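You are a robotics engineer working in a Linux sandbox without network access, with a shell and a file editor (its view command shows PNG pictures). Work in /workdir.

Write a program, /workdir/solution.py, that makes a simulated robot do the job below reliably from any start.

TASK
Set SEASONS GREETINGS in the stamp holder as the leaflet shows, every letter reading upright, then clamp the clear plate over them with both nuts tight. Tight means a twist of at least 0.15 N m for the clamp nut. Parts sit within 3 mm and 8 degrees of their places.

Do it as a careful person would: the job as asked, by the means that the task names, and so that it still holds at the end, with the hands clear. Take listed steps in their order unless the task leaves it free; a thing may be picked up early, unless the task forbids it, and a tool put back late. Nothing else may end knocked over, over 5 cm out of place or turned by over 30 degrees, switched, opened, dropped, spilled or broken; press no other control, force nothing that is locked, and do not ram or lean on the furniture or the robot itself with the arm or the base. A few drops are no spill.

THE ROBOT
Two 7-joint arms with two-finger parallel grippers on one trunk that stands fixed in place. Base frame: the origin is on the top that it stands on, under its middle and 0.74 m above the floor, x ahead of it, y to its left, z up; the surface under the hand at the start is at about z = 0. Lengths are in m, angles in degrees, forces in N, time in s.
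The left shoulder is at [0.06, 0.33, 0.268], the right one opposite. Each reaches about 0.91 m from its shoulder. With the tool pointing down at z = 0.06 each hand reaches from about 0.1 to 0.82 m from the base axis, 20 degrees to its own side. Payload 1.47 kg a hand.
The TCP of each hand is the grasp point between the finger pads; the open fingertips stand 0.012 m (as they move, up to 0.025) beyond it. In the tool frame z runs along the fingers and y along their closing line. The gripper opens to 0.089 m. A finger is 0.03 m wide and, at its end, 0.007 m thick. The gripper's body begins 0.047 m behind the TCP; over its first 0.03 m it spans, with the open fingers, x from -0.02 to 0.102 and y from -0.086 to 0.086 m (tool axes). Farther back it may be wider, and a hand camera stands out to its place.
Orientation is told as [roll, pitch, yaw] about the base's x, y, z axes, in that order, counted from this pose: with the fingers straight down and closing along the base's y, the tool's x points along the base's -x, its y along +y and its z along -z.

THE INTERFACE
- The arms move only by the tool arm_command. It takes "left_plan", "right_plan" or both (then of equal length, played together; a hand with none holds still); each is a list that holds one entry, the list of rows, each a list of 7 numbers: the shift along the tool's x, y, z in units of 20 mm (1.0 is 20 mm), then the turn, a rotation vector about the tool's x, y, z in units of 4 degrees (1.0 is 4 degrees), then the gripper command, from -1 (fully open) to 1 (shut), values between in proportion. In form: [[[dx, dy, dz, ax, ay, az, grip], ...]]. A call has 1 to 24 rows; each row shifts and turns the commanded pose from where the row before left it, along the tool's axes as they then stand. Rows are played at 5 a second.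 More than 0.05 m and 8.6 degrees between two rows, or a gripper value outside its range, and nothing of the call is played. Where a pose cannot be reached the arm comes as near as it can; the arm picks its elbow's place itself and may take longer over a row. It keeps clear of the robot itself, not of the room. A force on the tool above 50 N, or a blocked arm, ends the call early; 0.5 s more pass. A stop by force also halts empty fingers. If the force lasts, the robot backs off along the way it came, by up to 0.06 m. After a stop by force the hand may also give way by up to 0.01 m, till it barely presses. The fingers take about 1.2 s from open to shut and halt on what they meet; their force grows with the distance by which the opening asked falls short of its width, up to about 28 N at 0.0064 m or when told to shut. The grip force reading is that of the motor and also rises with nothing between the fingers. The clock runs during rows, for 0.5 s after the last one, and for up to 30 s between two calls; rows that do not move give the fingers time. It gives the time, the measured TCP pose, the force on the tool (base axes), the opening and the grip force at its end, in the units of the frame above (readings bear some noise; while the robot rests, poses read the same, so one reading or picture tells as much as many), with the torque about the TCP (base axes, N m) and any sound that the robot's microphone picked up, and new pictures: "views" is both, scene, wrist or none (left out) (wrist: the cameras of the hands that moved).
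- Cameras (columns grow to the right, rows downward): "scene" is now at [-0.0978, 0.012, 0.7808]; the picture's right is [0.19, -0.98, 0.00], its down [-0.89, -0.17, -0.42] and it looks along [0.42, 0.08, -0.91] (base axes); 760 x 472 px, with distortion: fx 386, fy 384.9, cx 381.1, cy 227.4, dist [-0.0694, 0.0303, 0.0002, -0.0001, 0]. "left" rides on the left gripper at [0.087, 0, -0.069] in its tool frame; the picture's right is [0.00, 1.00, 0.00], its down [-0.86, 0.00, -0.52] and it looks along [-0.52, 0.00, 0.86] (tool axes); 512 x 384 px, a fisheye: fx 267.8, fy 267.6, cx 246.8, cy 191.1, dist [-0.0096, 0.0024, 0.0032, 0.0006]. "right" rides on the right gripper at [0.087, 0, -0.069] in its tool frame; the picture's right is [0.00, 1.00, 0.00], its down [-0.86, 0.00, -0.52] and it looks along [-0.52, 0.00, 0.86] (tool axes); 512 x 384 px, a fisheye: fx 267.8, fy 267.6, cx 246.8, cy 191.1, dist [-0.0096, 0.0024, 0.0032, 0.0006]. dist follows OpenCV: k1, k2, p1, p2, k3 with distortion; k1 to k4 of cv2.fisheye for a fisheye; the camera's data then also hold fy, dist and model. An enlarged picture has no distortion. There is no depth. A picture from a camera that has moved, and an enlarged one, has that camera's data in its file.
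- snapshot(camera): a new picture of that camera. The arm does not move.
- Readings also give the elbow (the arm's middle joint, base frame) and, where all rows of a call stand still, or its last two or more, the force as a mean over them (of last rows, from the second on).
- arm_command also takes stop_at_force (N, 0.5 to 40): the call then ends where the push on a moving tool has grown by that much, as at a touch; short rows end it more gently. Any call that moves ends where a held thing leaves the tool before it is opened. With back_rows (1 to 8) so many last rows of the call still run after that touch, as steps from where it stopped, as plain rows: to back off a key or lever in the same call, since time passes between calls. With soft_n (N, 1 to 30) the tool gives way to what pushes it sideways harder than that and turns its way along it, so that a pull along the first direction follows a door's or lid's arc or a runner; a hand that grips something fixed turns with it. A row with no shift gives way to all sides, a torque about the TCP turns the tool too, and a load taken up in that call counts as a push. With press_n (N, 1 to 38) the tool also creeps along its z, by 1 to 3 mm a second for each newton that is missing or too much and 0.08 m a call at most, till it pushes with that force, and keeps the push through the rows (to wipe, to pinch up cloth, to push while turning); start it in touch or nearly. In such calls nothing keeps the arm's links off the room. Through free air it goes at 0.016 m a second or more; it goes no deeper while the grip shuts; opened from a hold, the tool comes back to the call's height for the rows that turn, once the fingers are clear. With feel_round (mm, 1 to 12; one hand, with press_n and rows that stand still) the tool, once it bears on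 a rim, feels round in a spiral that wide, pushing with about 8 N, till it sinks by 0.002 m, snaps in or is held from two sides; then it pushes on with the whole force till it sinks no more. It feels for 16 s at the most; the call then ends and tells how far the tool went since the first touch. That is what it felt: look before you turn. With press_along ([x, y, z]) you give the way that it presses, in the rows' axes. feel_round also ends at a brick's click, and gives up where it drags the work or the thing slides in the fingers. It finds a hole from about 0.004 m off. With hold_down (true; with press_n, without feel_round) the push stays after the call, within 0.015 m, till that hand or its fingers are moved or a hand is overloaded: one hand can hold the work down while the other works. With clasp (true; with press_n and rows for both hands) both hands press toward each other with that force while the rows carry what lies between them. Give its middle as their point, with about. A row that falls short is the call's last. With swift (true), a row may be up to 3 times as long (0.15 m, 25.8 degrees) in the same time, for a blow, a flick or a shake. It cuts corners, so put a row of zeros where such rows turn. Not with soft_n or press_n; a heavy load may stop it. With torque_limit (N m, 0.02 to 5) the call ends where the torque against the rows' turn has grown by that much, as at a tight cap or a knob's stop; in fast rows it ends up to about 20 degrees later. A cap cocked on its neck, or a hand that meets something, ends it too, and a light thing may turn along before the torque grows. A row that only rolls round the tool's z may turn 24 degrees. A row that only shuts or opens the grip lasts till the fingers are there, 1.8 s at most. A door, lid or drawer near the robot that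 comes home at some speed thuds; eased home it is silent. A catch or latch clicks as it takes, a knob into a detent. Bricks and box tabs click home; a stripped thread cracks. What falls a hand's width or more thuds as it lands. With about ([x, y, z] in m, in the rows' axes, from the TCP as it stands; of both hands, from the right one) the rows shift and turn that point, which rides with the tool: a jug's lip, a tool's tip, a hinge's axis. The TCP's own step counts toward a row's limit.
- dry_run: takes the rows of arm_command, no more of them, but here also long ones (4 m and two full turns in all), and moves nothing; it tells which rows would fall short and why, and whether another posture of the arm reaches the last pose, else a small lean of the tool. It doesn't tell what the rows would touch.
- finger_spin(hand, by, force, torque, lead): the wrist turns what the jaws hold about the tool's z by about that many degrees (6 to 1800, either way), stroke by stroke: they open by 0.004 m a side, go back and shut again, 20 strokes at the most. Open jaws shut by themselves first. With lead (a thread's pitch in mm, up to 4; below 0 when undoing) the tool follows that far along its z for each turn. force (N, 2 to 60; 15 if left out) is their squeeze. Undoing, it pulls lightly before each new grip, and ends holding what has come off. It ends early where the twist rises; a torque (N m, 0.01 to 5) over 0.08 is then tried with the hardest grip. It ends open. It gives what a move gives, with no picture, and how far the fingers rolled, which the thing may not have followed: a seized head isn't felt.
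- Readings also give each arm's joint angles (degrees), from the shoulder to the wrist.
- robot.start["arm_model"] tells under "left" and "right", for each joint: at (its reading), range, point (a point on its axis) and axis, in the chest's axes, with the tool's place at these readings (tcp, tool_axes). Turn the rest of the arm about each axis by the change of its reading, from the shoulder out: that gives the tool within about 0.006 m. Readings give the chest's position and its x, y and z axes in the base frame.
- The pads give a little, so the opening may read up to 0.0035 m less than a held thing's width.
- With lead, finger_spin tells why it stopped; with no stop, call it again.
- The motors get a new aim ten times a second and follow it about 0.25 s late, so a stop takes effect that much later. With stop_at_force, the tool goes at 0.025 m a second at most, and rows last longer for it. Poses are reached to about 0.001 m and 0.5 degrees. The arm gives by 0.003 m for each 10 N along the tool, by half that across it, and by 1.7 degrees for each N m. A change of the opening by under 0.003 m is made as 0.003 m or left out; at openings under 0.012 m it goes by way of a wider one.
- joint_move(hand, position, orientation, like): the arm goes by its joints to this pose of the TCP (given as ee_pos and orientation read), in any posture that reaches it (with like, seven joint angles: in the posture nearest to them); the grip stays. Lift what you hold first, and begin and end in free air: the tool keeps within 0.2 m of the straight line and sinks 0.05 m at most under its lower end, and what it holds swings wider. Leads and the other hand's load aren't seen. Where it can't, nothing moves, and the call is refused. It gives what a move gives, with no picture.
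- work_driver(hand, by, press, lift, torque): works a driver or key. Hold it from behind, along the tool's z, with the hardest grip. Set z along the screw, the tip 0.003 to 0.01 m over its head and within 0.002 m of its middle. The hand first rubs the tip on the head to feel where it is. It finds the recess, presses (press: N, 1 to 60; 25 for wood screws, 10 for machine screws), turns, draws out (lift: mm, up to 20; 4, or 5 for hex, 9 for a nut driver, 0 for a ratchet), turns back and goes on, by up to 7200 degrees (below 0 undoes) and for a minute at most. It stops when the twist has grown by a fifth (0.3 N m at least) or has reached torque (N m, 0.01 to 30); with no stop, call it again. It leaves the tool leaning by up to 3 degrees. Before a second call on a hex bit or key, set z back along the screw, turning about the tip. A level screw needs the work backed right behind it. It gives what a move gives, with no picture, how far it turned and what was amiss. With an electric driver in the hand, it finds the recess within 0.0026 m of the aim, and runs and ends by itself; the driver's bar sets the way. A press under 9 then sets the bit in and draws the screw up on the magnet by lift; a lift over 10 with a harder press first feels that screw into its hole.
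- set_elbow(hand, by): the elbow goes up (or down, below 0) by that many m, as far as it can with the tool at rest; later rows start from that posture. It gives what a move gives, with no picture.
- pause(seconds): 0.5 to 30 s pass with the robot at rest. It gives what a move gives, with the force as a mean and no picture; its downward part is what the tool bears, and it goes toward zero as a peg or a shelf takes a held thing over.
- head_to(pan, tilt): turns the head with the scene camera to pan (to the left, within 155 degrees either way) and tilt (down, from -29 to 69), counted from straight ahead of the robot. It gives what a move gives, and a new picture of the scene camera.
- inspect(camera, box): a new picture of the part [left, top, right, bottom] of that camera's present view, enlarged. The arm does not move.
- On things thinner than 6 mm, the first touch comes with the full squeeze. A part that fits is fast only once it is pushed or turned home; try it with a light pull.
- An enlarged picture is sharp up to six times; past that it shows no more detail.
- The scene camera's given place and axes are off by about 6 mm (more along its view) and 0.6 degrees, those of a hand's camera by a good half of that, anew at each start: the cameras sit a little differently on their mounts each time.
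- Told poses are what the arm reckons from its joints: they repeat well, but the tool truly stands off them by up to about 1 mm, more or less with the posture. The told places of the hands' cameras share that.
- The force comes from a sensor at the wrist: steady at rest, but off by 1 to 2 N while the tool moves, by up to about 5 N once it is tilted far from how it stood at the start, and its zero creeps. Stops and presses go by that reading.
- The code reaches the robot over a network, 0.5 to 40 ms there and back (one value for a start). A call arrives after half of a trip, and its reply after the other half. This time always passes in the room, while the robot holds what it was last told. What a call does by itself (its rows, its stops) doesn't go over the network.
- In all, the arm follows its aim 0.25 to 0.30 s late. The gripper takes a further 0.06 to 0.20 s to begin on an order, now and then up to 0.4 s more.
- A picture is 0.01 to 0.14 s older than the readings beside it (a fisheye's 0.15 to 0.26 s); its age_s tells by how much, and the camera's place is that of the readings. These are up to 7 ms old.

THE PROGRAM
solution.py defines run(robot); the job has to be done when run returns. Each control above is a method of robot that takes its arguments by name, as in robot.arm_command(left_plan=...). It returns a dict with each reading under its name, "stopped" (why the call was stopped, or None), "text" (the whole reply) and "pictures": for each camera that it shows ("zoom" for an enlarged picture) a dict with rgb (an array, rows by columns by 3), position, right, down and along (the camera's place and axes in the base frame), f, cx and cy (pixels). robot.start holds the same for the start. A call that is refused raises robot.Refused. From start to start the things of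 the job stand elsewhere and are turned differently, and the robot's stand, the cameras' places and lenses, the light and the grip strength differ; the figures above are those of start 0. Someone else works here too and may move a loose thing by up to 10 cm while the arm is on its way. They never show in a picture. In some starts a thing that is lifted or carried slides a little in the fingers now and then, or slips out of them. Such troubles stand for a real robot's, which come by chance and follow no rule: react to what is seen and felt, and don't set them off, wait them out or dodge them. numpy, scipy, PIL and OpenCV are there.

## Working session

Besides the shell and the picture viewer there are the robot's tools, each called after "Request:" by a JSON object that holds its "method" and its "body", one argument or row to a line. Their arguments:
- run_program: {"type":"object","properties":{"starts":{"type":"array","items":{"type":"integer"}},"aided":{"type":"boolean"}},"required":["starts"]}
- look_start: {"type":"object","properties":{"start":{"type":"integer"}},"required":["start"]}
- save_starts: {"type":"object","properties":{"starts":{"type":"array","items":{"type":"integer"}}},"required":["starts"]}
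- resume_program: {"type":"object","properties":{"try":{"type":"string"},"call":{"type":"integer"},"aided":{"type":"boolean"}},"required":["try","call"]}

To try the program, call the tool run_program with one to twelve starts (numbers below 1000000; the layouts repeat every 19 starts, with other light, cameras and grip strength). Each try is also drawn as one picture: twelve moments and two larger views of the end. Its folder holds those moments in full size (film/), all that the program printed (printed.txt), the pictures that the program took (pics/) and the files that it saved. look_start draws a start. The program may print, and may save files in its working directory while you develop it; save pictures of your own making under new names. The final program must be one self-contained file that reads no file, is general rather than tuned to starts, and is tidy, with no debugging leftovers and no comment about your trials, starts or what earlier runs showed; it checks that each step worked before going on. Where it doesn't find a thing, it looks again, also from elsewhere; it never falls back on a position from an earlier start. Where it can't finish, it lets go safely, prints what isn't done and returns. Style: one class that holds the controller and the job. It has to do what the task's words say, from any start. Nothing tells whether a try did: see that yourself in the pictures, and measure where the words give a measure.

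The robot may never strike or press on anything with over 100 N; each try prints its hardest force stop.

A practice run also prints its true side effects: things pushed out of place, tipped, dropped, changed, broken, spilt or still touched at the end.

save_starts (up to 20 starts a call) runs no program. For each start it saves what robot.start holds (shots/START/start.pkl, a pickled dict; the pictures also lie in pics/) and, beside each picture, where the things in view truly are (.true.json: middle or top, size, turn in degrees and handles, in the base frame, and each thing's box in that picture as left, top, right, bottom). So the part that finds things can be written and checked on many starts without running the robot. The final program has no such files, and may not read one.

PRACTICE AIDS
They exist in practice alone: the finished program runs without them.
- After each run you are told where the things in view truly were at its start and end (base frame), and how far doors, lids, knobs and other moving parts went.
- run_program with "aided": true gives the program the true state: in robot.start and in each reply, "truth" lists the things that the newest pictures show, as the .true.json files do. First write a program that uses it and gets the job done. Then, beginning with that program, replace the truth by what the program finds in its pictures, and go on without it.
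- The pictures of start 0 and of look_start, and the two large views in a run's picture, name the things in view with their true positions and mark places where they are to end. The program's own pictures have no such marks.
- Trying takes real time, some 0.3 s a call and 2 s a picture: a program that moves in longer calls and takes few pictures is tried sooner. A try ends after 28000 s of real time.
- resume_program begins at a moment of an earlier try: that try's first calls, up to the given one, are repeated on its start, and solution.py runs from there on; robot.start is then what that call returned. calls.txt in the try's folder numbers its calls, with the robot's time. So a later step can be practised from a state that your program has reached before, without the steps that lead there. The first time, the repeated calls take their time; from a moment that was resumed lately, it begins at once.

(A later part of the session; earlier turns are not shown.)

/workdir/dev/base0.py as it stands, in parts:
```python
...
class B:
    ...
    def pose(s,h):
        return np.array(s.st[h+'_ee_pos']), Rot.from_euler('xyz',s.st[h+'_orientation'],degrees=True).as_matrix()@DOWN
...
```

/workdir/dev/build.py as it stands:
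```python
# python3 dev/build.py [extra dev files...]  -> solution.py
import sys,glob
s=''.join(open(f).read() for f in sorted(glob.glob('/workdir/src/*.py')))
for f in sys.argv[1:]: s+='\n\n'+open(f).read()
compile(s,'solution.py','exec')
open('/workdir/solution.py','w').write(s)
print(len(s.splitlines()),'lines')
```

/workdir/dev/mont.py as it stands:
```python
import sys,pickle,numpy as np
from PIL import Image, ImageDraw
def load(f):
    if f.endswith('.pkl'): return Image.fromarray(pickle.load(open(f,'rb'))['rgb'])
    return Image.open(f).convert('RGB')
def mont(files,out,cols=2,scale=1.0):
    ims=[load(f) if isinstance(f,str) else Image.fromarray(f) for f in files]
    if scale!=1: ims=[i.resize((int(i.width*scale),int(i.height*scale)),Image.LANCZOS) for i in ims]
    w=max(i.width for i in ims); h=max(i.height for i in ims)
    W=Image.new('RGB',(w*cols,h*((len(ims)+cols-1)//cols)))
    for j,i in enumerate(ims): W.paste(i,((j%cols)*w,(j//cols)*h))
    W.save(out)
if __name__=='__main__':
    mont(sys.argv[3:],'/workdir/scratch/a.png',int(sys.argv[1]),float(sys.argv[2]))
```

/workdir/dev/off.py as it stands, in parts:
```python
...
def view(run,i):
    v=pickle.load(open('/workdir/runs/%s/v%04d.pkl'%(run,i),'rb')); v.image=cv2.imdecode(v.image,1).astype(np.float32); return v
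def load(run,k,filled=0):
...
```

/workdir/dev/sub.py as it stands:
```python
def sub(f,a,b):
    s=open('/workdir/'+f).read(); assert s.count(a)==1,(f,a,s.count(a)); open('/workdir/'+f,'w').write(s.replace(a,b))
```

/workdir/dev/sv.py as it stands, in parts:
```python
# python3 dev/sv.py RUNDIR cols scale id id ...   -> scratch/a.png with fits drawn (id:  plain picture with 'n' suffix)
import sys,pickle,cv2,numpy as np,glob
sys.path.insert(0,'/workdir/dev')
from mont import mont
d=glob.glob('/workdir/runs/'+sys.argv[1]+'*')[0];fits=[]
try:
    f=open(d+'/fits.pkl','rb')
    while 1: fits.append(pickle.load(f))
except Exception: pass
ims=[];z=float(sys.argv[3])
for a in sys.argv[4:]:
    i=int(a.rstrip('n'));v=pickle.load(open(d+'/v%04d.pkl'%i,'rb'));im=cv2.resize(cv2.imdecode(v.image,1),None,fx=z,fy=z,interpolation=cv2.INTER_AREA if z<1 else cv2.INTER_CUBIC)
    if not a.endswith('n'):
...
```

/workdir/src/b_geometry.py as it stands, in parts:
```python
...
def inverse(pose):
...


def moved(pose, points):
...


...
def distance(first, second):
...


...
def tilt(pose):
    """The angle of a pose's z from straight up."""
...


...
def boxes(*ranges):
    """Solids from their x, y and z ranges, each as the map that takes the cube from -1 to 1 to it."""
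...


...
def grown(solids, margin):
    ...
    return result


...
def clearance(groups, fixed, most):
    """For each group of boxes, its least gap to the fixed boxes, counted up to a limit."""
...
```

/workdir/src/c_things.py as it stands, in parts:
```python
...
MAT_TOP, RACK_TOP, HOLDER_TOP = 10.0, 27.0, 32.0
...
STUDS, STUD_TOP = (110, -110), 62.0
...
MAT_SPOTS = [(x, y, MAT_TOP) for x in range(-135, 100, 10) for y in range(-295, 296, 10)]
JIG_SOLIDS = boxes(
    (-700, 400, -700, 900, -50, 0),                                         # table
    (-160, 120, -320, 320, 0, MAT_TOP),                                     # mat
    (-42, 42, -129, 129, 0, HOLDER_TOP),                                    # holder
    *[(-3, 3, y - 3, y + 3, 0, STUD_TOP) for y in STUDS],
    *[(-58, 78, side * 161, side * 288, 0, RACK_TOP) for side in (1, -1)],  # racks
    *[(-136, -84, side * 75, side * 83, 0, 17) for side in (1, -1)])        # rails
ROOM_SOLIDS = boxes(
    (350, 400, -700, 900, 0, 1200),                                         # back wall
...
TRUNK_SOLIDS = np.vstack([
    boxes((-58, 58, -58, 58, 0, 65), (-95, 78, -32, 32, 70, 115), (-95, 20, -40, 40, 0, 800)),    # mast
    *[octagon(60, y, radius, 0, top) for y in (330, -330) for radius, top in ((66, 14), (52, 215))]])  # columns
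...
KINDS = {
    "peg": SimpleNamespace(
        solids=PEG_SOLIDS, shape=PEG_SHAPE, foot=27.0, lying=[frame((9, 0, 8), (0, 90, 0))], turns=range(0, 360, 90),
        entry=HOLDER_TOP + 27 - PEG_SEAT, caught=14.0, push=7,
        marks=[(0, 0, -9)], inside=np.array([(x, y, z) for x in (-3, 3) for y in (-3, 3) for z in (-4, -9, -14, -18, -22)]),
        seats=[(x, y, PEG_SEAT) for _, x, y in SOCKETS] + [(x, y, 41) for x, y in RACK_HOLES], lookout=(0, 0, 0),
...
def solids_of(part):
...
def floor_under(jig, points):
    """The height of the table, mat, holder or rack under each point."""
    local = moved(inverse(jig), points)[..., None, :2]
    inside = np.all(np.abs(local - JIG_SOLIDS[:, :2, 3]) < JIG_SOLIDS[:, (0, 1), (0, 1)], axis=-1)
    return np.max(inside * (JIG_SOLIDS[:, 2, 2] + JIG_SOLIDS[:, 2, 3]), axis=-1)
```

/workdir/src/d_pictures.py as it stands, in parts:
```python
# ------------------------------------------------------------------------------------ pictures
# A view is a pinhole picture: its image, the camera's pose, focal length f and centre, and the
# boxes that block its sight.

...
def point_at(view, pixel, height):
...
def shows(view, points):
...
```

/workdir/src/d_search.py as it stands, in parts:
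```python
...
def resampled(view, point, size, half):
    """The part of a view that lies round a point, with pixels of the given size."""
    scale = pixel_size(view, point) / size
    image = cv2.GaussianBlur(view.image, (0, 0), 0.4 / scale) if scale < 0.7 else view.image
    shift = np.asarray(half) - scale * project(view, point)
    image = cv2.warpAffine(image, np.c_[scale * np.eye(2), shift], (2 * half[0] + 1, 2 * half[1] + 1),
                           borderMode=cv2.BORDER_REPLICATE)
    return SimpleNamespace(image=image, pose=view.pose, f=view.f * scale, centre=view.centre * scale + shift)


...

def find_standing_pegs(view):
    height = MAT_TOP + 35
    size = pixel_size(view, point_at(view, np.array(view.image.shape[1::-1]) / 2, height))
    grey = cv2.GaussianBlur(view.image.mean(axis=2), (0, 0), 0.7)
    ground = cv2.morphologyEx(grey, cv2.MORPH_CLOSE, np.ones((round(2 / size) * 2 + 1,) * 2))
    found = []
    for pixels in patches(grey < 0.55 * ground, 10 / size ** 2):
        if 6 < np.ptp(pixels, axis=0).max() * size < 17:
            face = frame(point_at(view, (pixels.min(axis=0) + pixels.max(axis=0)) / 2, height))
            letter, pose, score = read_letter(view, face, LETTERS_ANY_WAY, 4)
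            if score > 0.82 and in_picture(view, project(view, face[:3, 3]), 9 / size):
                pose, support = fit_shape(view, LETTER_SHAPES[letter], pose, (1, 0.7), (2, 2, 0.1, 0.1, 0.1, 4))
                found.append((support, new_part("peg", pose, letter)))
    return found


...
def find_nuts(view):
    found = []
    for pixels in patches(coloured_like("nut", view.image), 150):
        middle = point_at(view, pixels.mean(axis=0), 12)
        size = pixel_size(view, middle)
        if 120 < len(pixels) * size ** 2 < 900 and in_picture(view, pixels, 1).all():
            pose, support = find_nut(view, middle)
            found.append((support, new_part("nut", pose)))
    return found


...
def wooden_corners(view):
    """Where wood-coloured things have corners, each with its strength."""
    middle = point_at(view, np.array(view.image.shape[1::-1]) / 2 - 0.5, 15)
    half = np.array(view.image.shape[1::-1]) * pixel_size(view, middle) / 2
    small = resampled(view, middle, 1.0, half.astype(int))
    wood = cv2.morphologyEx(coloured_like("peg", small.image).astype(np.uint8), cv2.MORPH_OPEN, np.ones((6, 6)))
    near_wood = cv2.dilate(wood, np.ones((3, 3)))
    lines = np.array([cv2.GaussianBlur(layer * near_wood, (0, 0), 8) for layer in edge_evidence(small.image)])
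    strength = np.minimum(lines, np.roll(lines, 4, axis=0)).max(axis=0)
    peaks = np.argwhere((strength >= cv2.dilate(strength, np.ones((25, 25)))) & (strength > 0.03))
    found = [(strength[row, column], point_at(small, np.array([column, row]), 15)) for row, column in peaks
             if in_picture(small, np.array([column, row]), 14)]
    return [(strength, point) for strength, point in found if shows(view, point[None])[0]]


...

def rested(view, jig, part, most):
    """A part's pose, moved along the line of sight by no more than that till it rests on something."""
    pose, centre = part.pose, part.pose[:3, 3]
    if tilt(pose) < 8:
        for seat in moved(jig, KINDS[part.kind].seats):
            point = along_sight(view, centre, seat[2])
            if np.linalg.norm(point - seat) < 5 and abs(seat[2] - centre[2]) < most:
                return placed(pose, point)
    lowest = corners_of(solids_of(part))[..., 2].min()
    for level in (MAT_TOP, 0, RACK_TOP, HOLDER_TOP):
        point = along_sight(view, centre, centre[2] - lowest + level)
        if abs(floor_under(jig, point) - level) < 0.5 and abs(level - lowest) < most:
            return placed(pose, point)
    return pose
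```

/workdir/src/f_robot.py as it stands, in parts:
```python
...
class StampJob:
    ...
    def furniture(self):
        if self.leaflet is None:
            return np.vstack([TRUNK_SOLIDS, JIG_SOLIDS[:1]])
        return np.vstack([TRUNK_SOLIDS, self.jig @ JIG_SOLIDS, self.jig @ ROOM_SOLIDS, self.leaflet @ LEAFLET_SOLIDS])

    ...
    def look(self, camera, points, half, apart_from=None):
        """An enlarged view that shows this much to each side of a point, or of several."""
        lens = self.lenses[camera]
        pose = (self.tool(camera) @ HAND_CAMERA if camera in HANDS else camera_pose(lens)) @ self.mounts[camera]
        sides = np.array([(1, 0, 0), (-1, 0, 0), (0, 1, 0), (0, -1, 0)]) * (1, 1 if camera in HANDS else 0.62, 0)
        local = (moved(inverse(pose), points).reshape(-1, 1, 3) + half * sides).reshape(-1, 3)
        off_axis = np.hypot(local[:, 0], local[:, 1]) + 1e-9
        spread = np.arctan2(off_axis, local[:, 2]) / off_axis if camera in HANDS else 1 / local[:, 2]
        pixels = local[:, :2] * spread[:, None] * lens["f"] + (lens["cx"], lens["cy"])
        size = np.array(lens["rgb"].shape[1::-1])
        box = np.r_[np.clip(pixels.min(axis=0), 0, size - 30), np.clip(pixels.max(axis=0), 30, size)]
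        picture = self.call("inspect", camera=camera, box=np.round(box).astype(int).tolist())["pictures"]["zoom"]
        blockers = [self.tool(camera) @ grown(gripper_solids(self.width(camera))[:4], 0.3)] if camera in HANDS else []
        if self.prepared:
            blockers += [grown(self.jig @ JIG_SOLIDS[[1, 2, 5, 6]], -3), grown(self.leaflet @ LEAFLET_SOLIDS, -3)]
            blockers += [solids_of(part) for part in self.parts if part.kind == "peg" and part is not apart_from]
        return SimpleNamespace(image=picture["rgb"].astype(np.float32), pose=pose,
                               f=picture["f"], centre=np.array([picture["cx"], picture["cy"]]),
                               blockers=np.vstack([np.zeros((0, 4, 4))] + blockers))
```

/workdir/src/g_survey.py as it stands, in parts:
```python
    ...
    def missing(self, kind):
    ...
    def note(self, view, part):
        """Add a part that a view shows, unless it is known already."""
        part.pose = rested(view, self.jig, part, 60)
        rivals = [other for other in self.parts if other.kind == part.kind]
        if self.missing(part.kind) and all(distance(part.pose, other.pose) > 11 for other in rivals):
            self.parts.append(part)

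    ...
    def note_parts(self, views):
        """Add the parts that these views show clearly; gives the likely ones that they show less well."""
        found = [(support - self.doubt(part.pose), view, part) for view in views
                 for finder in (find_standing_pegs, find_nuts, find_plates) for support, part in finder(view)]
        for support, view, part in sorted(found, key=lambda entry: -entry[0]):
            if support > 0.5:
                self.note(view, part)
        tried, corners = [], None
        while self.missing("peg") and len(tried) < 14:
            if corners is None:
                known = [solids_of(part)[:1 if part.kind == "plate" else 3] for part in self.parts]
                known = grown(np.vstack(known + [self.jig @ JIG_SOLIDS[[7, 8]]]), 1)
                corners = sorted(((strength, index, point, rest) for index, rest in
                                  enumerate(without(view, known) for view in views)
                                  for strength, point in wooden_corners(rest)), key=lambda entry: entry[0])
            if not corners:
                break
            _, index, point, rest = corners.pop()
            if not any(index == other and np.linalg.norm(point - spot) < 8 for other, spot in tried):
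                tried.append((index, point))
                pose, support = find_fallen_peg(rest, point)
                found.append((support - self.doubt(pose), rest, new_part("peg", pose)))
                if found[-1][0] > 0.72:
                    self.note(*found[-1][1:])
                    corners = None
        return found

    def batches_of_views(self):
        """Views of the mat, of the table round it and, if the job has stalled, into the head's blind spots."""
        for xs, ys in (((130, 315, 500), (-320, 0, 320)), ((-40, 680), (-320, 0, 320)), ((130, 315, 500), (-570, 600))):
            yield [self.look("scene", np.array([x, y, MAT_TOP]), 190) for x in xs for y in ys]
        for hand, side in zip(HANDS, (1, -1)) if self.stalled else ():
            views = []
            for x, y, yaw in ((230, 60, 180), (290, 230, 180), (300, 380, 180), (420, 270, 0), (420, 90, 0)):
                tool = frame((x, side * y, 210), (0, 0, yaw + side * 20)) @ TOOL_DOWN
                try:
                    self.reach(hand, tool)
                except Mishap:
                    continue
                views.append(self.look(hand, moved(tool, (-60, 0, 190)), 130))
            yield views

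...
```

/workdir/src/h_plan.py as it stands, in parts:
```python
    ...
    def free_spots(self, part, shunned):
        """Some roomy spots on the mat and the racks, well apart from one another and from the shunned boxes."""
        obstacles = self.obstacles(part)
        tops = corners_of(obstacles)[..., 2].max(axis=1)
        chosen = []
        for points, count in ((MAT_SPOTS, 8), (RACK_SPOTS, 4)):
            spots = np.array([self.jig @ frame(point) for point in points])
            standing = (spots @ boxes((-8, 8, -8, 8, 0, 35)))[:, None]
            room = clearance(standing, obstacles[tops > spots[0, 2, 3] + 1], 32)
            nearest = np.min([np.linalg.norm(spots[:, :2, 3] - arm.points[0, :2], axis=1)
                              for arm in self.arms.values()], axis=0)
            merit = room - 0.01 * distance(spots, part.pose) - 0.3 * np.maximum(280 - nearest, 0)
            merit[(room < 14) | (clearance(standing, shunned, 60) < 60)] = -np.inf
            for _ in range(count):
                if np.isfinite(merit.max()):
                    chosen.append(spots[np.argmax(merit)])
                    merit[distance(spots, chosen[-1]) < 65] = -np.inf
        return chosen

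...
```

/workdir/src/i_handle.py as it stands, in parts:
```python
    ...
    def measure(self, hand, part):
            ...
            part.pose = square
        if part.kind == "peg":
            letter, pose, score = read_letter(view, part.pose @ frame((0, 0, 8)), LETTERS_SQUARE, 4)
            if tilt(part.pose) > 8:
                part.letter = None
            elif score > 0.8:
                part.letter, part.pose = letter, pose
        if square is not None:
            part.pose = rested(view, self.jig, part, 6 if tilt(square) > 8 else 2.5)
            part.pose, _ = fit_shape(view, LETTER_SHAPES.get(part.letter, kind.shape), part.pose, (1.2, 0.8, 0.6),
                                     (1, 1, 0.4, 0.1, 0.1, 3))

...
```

```bash
cd /workdir; python3 - <<'E'
exec(open('dev/sub.py').read())
sub('src/c_things.py','''    local = moved(inverse(jig), points)[..., None, :2]
    inside = np.all(np.abs(local - JIG_SOLIDS[:, :2, 3]) < JIG_SOLIDS[:, (0, 1), (0, 1)], axis=-1)
    return np.max(inside * (JIG_SOLIDS[:, 2, 2] + JIG_SOLIDS[:, 2, 3]), axis=-1)
''','''    local = moved(inverse(jig), points)[..., None, :2]
    inside = np.all(np.abs(local - FLOORS[:, :2, 3]) < FLOORS[:, (0, 1), (0, 1)], axis=-1)
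    return np.max(inside * (FLOORS[:, 2, 2] + FLOORS[:, 2, 3]), axis=-1)
''')
sub('src/c_things.py','''JIG_SOLIDS = boxes(
    (-700, 400, -700, 900, -50, 0),                                         # table
    (-160, 120, -320, 320, 0, MAT_TOP),                                     # mat
    (-42, 42, -129, 129, 0, HOLDER_TOP),                                    # holder
    *[(-3, 3, y - 3, y + 3, 0, STUD_TOP) for y in STUDS],
    *[(-58, 78, side * 161, side * 288, 0, RACK_TOP) for side in (1, -1)],  # racks
    *[(-136, -84, side * 75, side * 83, 0, 17) for side in (1, -1)])        # rails
''','''FLOORS = boxes(
    (-700, 400, -700, 900, -50, 0),                                         # table
    (-160, 120, -320, 320, 0, MAT_TOP),                                     # mat
    (-42, 42, -129, 129, 0, HOLDER_TOP),                                    # holder
    *[(-58, 78, side * 161, side * 288, 0, RACK_TOP) for side in (1, -1)])  # racks
RAILS = boxes(*[(-136, -84, side * 75, side * 83, 0, 17) for side in (1, -1)])
JIG_SOLIDS = np.vstack([FLOORS, RAILS, boxes(*[(-3, 3, y - 3, y + 3, 0, STUD_TOP) for y in STUDS])])
''')
sub('src/f_robot.py','grown(self.jig @ JIG_SOLIDS[[1, 2, 5, 6]], -3)','grown(self.jig @ FLOORS[1:], -3)')
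sub('src/f_robot.py','JIG_SOLIDS[:1]','FLOORS[:1]')
sub('src/g_survey.py','self.jig @ JIG_SOLIDS[[7, 8]]','self.jig @ RAILS')
E
grep -n "JIG_SOLIDS" src/*.py; python3 dev/build.py dev/tail.py; ls runs | tr '\n' ' '; ls runs/*/prepared.pkl | tr '\n' ' '
export OMP_NUM_THREADS=1; (python3 dev/kin.py 033_start40 033_start45 033_start46 031_start29 > /tmp/k1.txt 2>&1 &) ; python3 dev/kin.py 033_start52 033_start55 033_start44 031_start32; sleep 20; cat /tmp/k1.txt
```

```text
src/c_things.py:43:JIG_SOLIDS = np.vstack([FLOORS, RAILS, boxes(*[(-3, 3, y - 3, y + 3, 0, STUD_TOP) for y in STUDS])])
src/f_robot.py:59:        return np.vstack([TRUNK_SOLIDS, self.jig @ JIG_SOLIDS, self.jig @ ROOM_SOLIDS, self.leaflet @ LEAFLET_SOLIDS])
1820 lines
002_start0 003_start0 004_start0 005_start0 006_start1 006_start14 006_start15 006_start17 006_start18 006_start2 006_start5 006_start7 006_start8 006_start9 007_start0 008_start0 009_start0 010_start0 011_start0 012_start0 013_start0 014_start0 015_start0 016_start0 017_start0 018_start0 019_start0 020_start0 021_start0 022_start0 023_start0 024_start0 025_start0 026_start0 027_start0 028_start0 029_start18 029_start2 029_start5 029_start7 030_start10 030_start15 030_start18 030_start2 030_start5 030_start7 031_start21 031_start25 031_start26 031_start27 031_start29 031_start32 031_start33 031_start36 032_start0 033_start40 033_start44 033_start45 033_start46 033_start52 033_start55 runs/014_start0/prepared.pkl runs/015_start0/prepared.pkl runs/016_start0/prepared.pkl runs/017_start0/prepared.pkl runs/018_start0/prepared.pkl runs/019_start0/prepared.pkl runs/020_start0/prepared.pkl runs/021_start0/prepared.pkl runs/022_start0/prepared.pkl runs/023_start0/prepared.pkl runs/024_start0/prepared.pkl runs/026_start0/prepared.pkl runs/027_start0/prepared.pkl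 runs/028_start0/prepared.pkl runs/029_start18/prepared.pkl runs/030_start10/prepared.pkl runs/030_start15/prepared.pkl runs/030_start18/prepared.pkl runs/030_start5/prepared.pkl runs/030_start7/prepared.pkl runs/031_start21/prepared.pkl runs/031_start26/prepared.pkl runs/031_start27/prepared.pkl runs/031_start29/prepared.pkl runs/031_start32/prepared.pkl runs/031_start33/prepared.pkl runs/031_start36/prepared.pkl runs/033_start40/prepared.pkl runs/033_start44/prepared.pkl runs/033_start45/prepared.pkl runs/033_start46/prepared.pkl runs/033_start52/prepared.pkl runs/033_start55/prepared.pkl 033_start52 layout 14 {'nut': 2} OK 22s swings 75
     r FINAL E[151, 250, 37] t0 15/15->[311, 0, 40] t0
     l FINAL A[200, -270, 37] t0 0/0->[311, -20, 40] t0
     l FINAL G[254, -341, 37] t0 0/0->[269, 40, 40] t0
     l aside peg[456, 208, 8] t91 2/0->[335, -245, 35] t90
     r aside peg[335, -245, 35] t90 45/45->[327, 161, 54] t0
     r aside peg[452, 269, 8] t87 50/37->[328, -241, 54] t0
     l FINAL I[245, -217, 41] t0 0/0->[269, -60, 40] t0
     r FINAL N[187, 274, 37] t0 0/0->[269, -80, 40] t0
033_start55 layout 17 {} OK 32s swings 80
     l aside E[281, 356, 37] t0 7/7->[372, 309, 54] t0
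     r FINAL E[244, 359, 37] t0 0/0->[369, 100, 40] t0
     l aside peg[591, 239, 8] t90 22/22->[423, -133, 35] t90
     r aside peg[423, -133, 35] t90 23/67->[427, 261, 54] t0
     r aside nut[219, 302, 11] t25 2/22->[372, 309, 35] t0
033_start44 layout 6 {} OK 18s swings 76
     l FINAL N[273, -270, 37] t0 0/0->[411, -30, 40] t0
     l FINAL E[278, -302, 37] t0 0/0->[369, 30, 40] t0
     l aside peg[570, 292, 8] t180 30/60->[428, 268, 35] t90
     l aside peg[428, 268, 35] t90 45/45->[372, -239, 54] t0
     r FINAL N[234, 311, 37] t0 0/0->[369, -30, 40] t0
     r FINAL G[270, 330, 37] t0 0/0->[369, -50, 40] t0
     l FINAL plate[190, -175, 6] t0 0/0->[390, 10, 53] t0
031_start32 layout 13 {} OK 11s swings 67
     r FINAL nut[180, 208, 8] t0 0/0->[388, 170, 61] t0
033_start40 layout 2 {} OK 57s swings 84
     l FINAL O[258, -341, 37] t0 0/0->[411, -60, 40] t0
     r FINAL E[264, 253, 37] t0 0/0->[369, 0, 40] t0
     l aside peg[520, 98, 8] t91 39/37->[428, -232, 35] t90
     r aside peg[428, -232, 35] t90 22/67->[427, 161, 54] t0
     l aside peg[472, 268, 18] t89 52/38->[373, -289, 54] t0
     r aside nut[216, -201, 13] t90 25/60->[285, -165, 21] t30
     l FINAL nut[285, -165, 18] t0 0/0->[390, -150, 61] t0
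033_start45 layout 7 {'nut': 1} OK 25s swings 76
     r FINAL E[252, 230, 37] t0 0/0->[361, 50, 40] t0
     l FINAL A[252, -256, 37] t0 0/0->[361, 30, 40] t0
     l FINAL G[223, -303, 37] t0 0/0->[319, 90, 40] t0
     r aside peg[486, -23, 18] t58 32/0->[330, 264, 35] t90
     l aside peg[330, 264, 35] t90 45/45->[378, -239, 54] t0
     l aside nut[169, -253, 11] t23 8/30->[323, -191, 35] t0
033_start46 layout 8 {} OK 17s swings 73
     r FINAL E[233, 346, 37] t0 0/0->[369, 100, 40] t0
     l aside peg[536, 137, 21] t51 11/45->[372, -189, 54] t0
     l aside peg[374, 442, 8] t91 38/53->[427, -189, 54] t0
     r FINAL plate[204, 153, 7] t4 4/0->[390, 60, 53] t0
     r FINAL nut[294, 337, 18] t0 0/0->[389, -50, 61] t0
```

```bash
cd /workdir; cat /tmp/k1.txt | tail -3; awk '$1>385' runs/033_start44/log.txt | grep -v "no free way\|glide\|plan T" | cut -c1-170 | head -40
```

```text
     r FINAL plate[204, 153, 7] t4 4/0->[390, 60, 53] t0
     r FINAL nut[294, 337, 18] t0 0/0->[389, -50, 61] t0
031_start29 layout 10 {'nut': 1} OK 9s swings 63
 397.1   482 c281   travel left [427. 237. 105.] [ 40.  23.   0. 120. -42.  86. 153.]
 398.3   484 c283     fit v283 sup 0.59 [427.47 267.99  54.74] [-90.    0.2  -0.2]
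 398.3   484 c283     locate v283 sup 0.61 [427.47 268.06  54.47] [-90.    0.2  -0.2]
 398.3   485 c283     locate v283 sup 0.58 [427.33 269.81  52.17] [-81.5   0.5  -0.3]
 398.3   485 c283 held shift [-0.53 -0.24  0.11] [-0.1  0.4  0.1] goal [0. 0. 0.] 
 403.6   490 c288     locate v288 sup 0.90 [428.32 268.74  33.72] [-89.2  -0.2  -0.6]
 403.6   490 c288     fit v288 sup 0.86 [428.25 268.06  34.76] [-90.    0.1  -0.1]
 403.6   490 c288 measure peg None [428.25 268.06  34.76] [-90.    0.1  -0.1] tilt 90 
 414.2   504 c293   travel left [428. 307.  91.] [-16.   7.  -3. 139.  50.  63.  36.]
 415.1   505 c295     locate v295 sup 0.80 [427.56 266.86  33.6 ] [-90.8   0.2  -0.2]
 415.1   505 c295     fit v295 sup 0.83 [427.56 270.62  34.65] [-90.    0.2  -0.2]
 415.1   505 c295 measure peg None [427.56 270.62  34.65] [-90.    0.2  -0.2] tilt 90 
 423.4   519 c299 RECOVER holds True
 426.4   521 c301   travel left [427. 278. 114.] [-13.   2.  -1. 142.  51.  63.  40.]
 436.4   530 c307   travel left [300. 380. 440.] [-11. -39.  -1. 115.  -0. 104. -11.]
 436.4   862 c328 survey G(271,330,37) I(483,17,37) nut(275,-137,18) N(234,311,37) S(485,152,37) nut(248,3,18) plate(190,-175,6) peg(-43,38,27 t8)
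 436.4   888 c328 MISHAP in fill no T can be taken
 436.4   888 c328 RECOVER holds False
 620.5  1263 c350   travel left [230.  60. 210.] [ 55. -29.   2. 147.   1.  62.  77.]
 622.9  1266 c353   travel left [290. 230. 210.] [ 22. -46.   0. 157.   1.  68.  43.]
 625.4  1269 c356   travel left [300. 380. 210.] [-12. -47.  -0. 158.  -0.  69.   8.]
 630.3  1273 c359   travel left [420. 270. 210.] [  12.  -19.   -2.  139.   -1.   60. -150.]
 633.3  1276 c362   travel left [420.  90. 210.] [  32.   -6.    2.  127.    0.   59. -127.]
 635.1  1278 c364     locate v352 sup 0.79 [246.79   1.51  13.65] [-0.4  0.5 -0. ]
 635.1  1278 c364     locate v352 sup 0.58 [246.84   1.66  13.97] [179.4  -0.   -1. ]
 635.1  1279 c364     locate v352 sup 0.87 [246.57   1.28  13.17] [ -3.8   2.1 -65.5]
 635.1  1279 c364     locate v352 sup 0.11 [ 87.3  -44.88  15.33] [ -0.2   0.1 -63.1]
 635.1  1279 c364     fit v355 sup 0.48 [269.87 329.44  37.  ] [ -0.   -0.  112.1]
 635.1  1279 c364     fit v355 sup 0.39 [233.84 310.43  37.  ] [  0.   -0.  136.2]
 635.1  1280 c364     locate v355 sup 0.08 [ 72.6  226.18  16.02] [ -0.1  -0.1 -91.4]
 635.1  1280 c364     fit v358 sup 0.42 [269.45 329.16  37.  ] [ -0.   -0.  112.9]
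 635.1  1280 c364     locate v358 sup 0.16 [179.22 268.04  12.62] [ -0.   -0.1 -63.6]
 635.1  1280 c364     locate v361 sup 0.12 [634.8  282.72   9.73] [  0.4   0.1 -75.9]
 635.1  1280 c364     fit v364 sup 0.52 [369.06  70.5   37.  ] [-0.  -0.   0.9]
 635.1  1280 c364     fit v364 sup 0.45 [368.64  90.73  37.  ] [ 0.  -0.   1.2]
 635.1  1280 c364     fit v364 sup 0.33 [411.44 -10.18  37.  ] [ 0.  -0.  -0.7]
 635.1  1281 c364     fit v364 sup 0.00 [411.69   9.7   37.  ] [0. 0. 0.]
 635.1  1281 c364     fit v364 sup 0.43 [411.09  30.5   37.  ] [-0.  -0.  -1.3]
 635.1  1281 c364     fit v364 sup 0.49 [411.47  50.26  37.  ] [-0.   0.  -0.7]
 635.1  1281 c364     fit v364 sup 0.41 [411.29  70.77  37.  ] [-0.   0.   0.4]
```

```bash
cd /workdir; python3 dev/sv.py 033_start44 3 0.8 283 288 295; cp scratch/a.png scratch/b.png; python3 dev/crops.py 033_start44 428 262 35; cat dev/crops.py
```

```text
exec(open('/workdir/solution.py').read().split('# ---- development only')[0])
import pickle,glob,sys
sys.path.insert(0,'/workdir/dev')
from mont import mont
# python3 dev/crops.py RUN x y z [n size half] -> the sharpest crops round a point
run=sys.argv[1]; pt=np.array(sys.argv[2:5],float); n,size,half=(list(map(float,sys.argv[5:]))+[4,0.25,200][len(sys.argv)-5:]); n=int(n); half=int(half)
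c=[]
for f in sorted(glob.glob('/workdir/runs/%s/v*.pkl'%run)):
    v=pickle.load(open(f,'rb'))
    if (pt-v.pose[:3,3])@v.pose[:3,2]<50: continue
    v.image=cv2.imdecode(v.image,1)
    if in_picture(v,project(v,pt),50): c.append((pixel_size(v,pt),f,v))
c.sort(key=lambda e:e[0]); ims=[]
for s,f,v in [e for e in c if e[2].camera!='scene'][:n-1]+[e for e in c if e[2].camera=='scene'][:1]:
    im=np.ascontiguousarray(resampled(v,pt,size,(half,half)).image); cv2.putText(im,f[-8:-4],(3,14),0,.5,(255,255,0),1); ims.append(im)
mont(ims,'/workdir/scratch/a.png',4)
```

View /workdir/scratch/b.png

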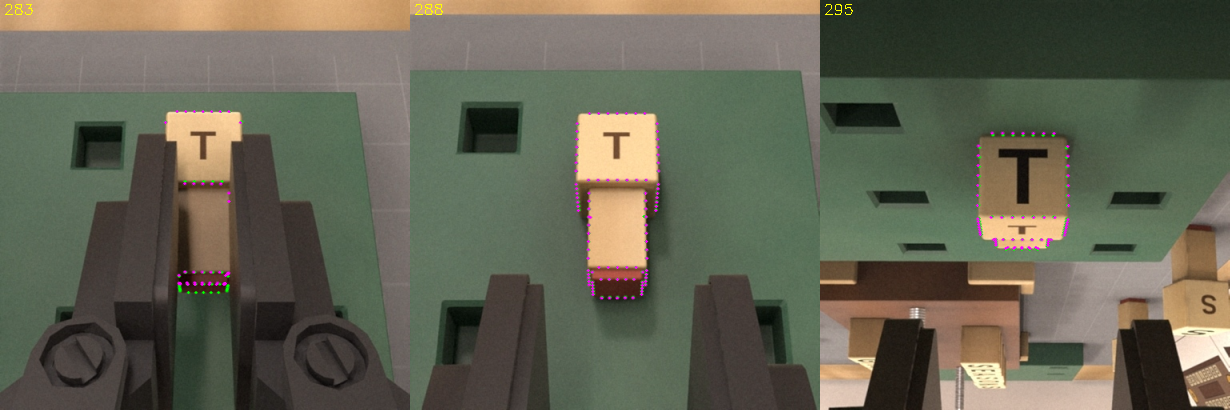

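View /workdir/scratch/a.png

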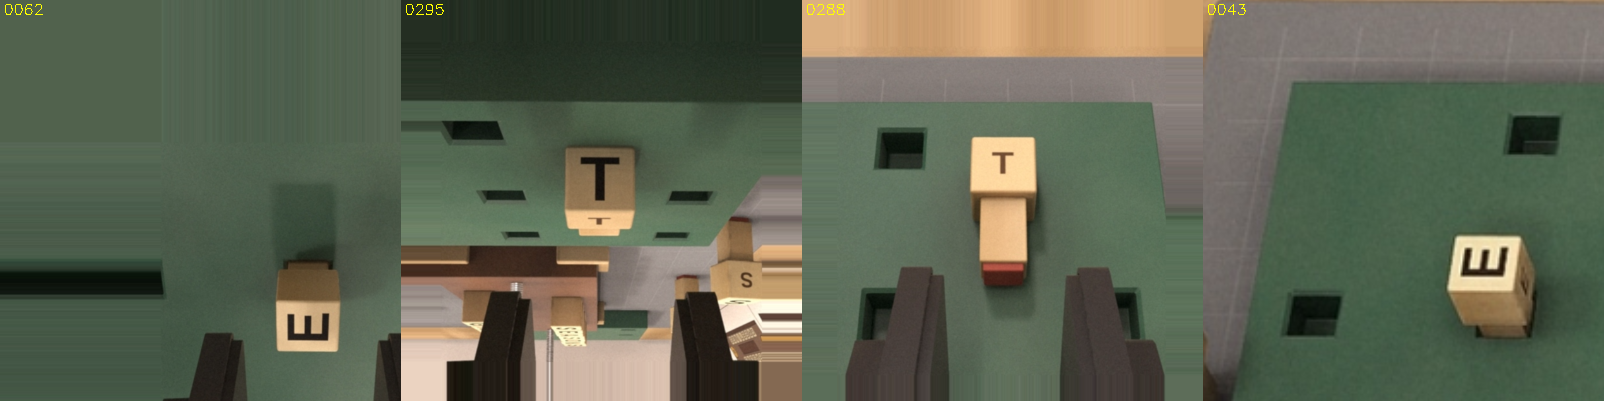

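```bash
cd /workdir; python3 - <<'E'
exec(open('dev/sub.py').read())
sub('src/d_search.py','''def find_standing_pegs(view):''','''def point_on_floor(view, pixel):
    """The middle of a small part at a pixel, on the holder or a rack if it shows these, else on the mat."""
    points = [point_at(view, pixel, level + 5) for level in (HOLDER_TOP, RACK_TOP, MAT_TOP)]
    return next((point for point in points if floor_under(view.jig, point) > point[2] - 6), points[-1])


def find_standing_pegs(view):''')
sub('src/d_search.py','middle = point_at(view, pixels.mean(axis=0), 12)','middle = point_on_floor(view, pixels.mean(axis=0))')
sub('src/d_search.py','point_at(small, np.array([column, row]), 15))','point_on_floor(small, np.array([column, row])))')
sub('src/d_search.py','return SimpleNamespace(image=image, pose=view.pose, f=view.f * scale, centre=view.centre * scale + shift)',
 'return SimpleNamespace(**{**vars(view), "image": image, "f": view.f * scale, "centre": view.centre * scale + shift})')
sub('src/d_search.py','def rested(view, jig, part, most):','def rested(view, part, most):')
sub('src/d_search.py','for seat in moved(jig, KINDS[part.kind].seats):','for seat in moved(view.jig, KINDS[part.kind].seats):')
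sub('src/d_search.py','if abs(floor_under(jig, point) - level)','if abs(floor_under(view.jig, point) - level)')
sub('src/g_survey.py','''        part.pose = rested(view, self.jig, part, 60)
        rivals = [other for other in self.parts if other.kind == part.kind]
        if self.missing(part.kind) and all(distance(part.pose, other.pose) > 11 for other in rivals):
''','''        part.pose = rested(view, part, 60)
        rivals = [other for other in self.parts if other.kind == part.kind]
        if (self.missing(part.kind) and all(distance(part.pose, other.pose) > 11 for other in rivals)
                and clearance(solids_of(part)[None], TRUNK_SOLIDS, 0)[0] > -12):
''')
sub('src/i_handle.py','rested(view, self.jig, part, 6','rested(view, part, 6')
sub('src/f_robot.py','''astype(np.float32), pose=pose,
''','''astype(np.float32), pose=pose, jig=self.jig,
''')
sub('src/d_pictures.py','''# A view is a pinhole picture: its image, the camera's pose, focal length f and centre, and the
# boxes that block its sight.''','''# A view is a pinhole picture: its image, the camera's pose, focal length f and centre, the boxes
# that block its sight, and the jig's pose.''')
sub('src/h_plan.py','''            merit = room - 0.01''','''            merit = room - 0.01''')
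E
python3 dev/build.py dev/tail.py
cat > /tmp/o3.py <<'E'
exec(open('/workdir/dev/off.py').read())
t=time.time(); job=load('033_start44',3,0)
print(time.time()-t,' '.join('%s(%.0f,%.0f,%.0f t%.0f)' % (p.letter or p.kind, *p.pose[:3, 3], tilt(p.pose)) for p in job.parts if not p.fixed))
E
grep -c " survey " runs/033_start44/log.txt; grep " survey " runs/033_start44/log.txt | cut -c1-150; python3 /tmp/o3.py
```

```text
1827 lines
10
  47.5    75 c43 survey S(322,34,37) S(324,-16,37) G(270,330,37) S(312,-99,37) I(482,17,37) N(273,-270,37) O(313,-232,37) E(383,314,37) nut(275,-137,1
 121.8   169 c96 survey S(322,34,37) S(324,-16,37) G(270,330,37) I(482,17,37) N(273,-270,37) E(382,314,37) O(313,-232,37) S(485,152,37) nut(275,-137,1
 314.5   390 c236 survey I(482,17,37) G(270,330,37) N(234,311,37) S(485,152,37) nut(275,-137,18) nut(248,3,18) E(278,-302,37) E(382,263,54) plate(190,
 436.4   862 c328 survey G(271,330,37) I(483,17,37) nut(275,-137,18) N(234,311,37) S(485,152,37) nut(248,3,18) plate(190,-175,6) peg(-43,38,27 t8)
 685.0  1400 c380 survey G(270,330,37) N(234,311,37) I(482,17,37) nut(275,-137,18) S(485,152,37) nut(248,3,18) plate(190,-175,6) peg(-73,-142,27 t7)
 825.5  2045 c417 survey G(270,330,37) I(482,17,37) N(234,311,37) S(485,152,37) nut(275,-137,18) nut(248,3,18) plate(190,-175,6) peg(353,122,58 t28)
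 999.0  2304 c473 survey I(482,17,37) N(234,311,37) G(271,330,37) S(485,152,37) nut(275,-137,18) nut(248,3,18) plate(190,-175,6) peg(-42,38,27)
1032.2  2418 c489 survey nut(248,3,18) I(482,17,37) S(485,152,37) G(270,330,37) N(234,311,37) nut(275,-137,18) plate(190,-175,6) peg(-72,453,25 t34)
1104.9  2531 c509 survey G(270,330,37) N(234,311,37) I(482,17,37) S(485,152,37) nut(275,-137,18) nut(248,3,18) plate(190,-175,6) peg(-73,-142,27 t7)
1268.4  2973 c561 survey S(485,152,37) N(234,311,37) nut(275,-137,18) I(482,17,37) nut(248,3,18) G(270,330,37) plate(190,-175,6) peg(227,621,13 t104)
72.51911115646362 G(271,330,37 t0) I(483,17,37 t0) nut(276,-137,18 t0) N(235,311,37 t0) S(485,152,37 t0) nut(248,3,18 t0) plate(190,-175,6 t0) peg(427,267,35 t89) peg(-87,336,26 t28) peg(-73,-126,27 t13) peg(226,621,13 t106) peg(-142,336,26 t28) peg(349,116,23 t125) peg(347,-96,24 t127) peg(-2,305,25 t35)
```

```bash
cd /workdir; python3 - <<'E'
exec(open('dev/sub.py').read())
sub('src/g_survey.py','''        if (self.missing(part.kind) and all(distance(part.pose, other.pose) > 11 for other in rivals)
                and clearance(solids_of(part)[None], TRUNK_SOLIDS, 0)[0] > -12):
''','''        if self.missing(part.kind) and all(distance(part.pose, other.pose) > 11 for other in rivals):
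''')
sub('src/d_search.py','''    """Where wood-coloured things have corners, each with its strength."""''','''    """Where wood-coloured things in front of the trunk have corners, each with its strength."""''')
sub('src/d_search.py','for strength, point in found if shows(view, point[None])[0]]','for strength, point in found if point[0] > 50 and shows(view, point[None])[0]]')
sub('src/g_survey.py','((-40, 680), (-320, 0, 320))','((0, 680), (-320, 0, 320))')
E
python3 dev/build.py dev/tail.py; rm /tmp/parts_*
export OMP_NUM_THREADS=1; (python3 dev/kin.py 031_start21 031_start26 031_start27  030_start5 030_start18 > /tmp/k1.txt 2>&1 &) ; python3 dev/kin.py 031_start33 031_start36 030_start15 030_start10 030_start7 2>&1 | grep -v FINAL; sleep 30; grep -v FINAL /tmp/k1.txt
```

```text
1826 lines
031_start33 layout 14 {} OK 44s swings 81
     l aside peg[454, 206, 9] t99 9/0->[335, -246, 35] t90
     r aside peg[335, -246, 35] t90 45/45->[328, 161, 54] t0
     r aside peg[453, 268, 8] t89 52/37->[327, -241, 54] t0
     l aside nut[90, -53, 8] t0 22/22->[155, -55, 18] t0
     r aside nut[56, 96, 8] t0 30/30->[185, 85, 18] t0
031_start36 layout 17 {} OK 29s swings 83
     l aside E[287, 357, 37] t0 0/0->[433, 262, 54] t0
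     l aside peg[597, 240, 8] t90 21/23->[428, -132, 35] t90
     r aside peg[428, -132, 35] t90 22/68->[433, 262, 54] t0
     r aside nut[225, 304, 10] t25 3/23->[378, 310, 35] t0
030_start15 layout 15 {} OK 27s swings 89
     r aside peg[536, 3, 22] t52 34/15->[427, 252, 35] t90
     l aside peg[427, 252, 35] t90 22/68->[428, -141, 54] t0
     l aside peg[270, 437, 8] t180 37/52->[377, 317, 35] t90
     l aside peg[377, 317, 35] t90 45/45->[428, -189, 54] t0
030_start10 layout 10 {'nut': 1} OK 11s swings 63
030_start7 layout 7 {'nut': 1} OK 31s swings 77
     r aside peg[486, -20, 20] t54 36/0->[330, 266, 35] t90
     l aside peg[330, 266, 35] t90 45/45->[378, -236, 54] t0
     l aside nut[170, -251, 10] t25 13/37->[378, -236, 35] t0
031_start21 layout 2 {} OK 40s swings 84
     l aside peg[520, 98, 8] t91 39/37->[428, -232, 35] t90
     r aside peg[428, -232, 35] t90 22/68->[428, 161, 54] t0
     l aside peg[472, 269, 19] t86 56/30->[428, -241, 54] t0
     r aside nut[217, -201, 13] t90 19/60->[286, -165, 21] t30
031_start26 layout 7 {'nut': 1} OK 32s swings 76
     r aside peg[486, -23, 20] t53 37/0->[330, 264, 35] t90
     l aside peg[330, 264, 35] t90 45/45->[378, -239, 54] t0
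     l aside nut[169, -254, 11] t25 17/37->[323, -191, 35] t0
031_start27 layout 8 {} OK 23s swings 76
     l aside peg[540, 135, 19] t57 33/0->[382, -194, 35] t90
     r aside peg[382, -194, 35] t90 45/45->[431, 308, 54] t0
     l aside peg[377, 441, 8] t90 37/52->[429, -190, 54] t0
030_start5 layout 5 {} OK 33s swings 84
     r aside peg[502, -243, 8] t179 37/53->[318, 317, 35] t90
     l aside peg[318, 317, 35] t90 45/45->[377, -141, 54] t0
     l aside nut[239, -60, 18] t0 0/0->[234, -134, 18] t0
     l aside nut[190, -23, 18] t0 0/0->[425, -25, 18] t0
     r aside plate[135, 143, 9] t6 9/8->[230, 61, 22] t0
```

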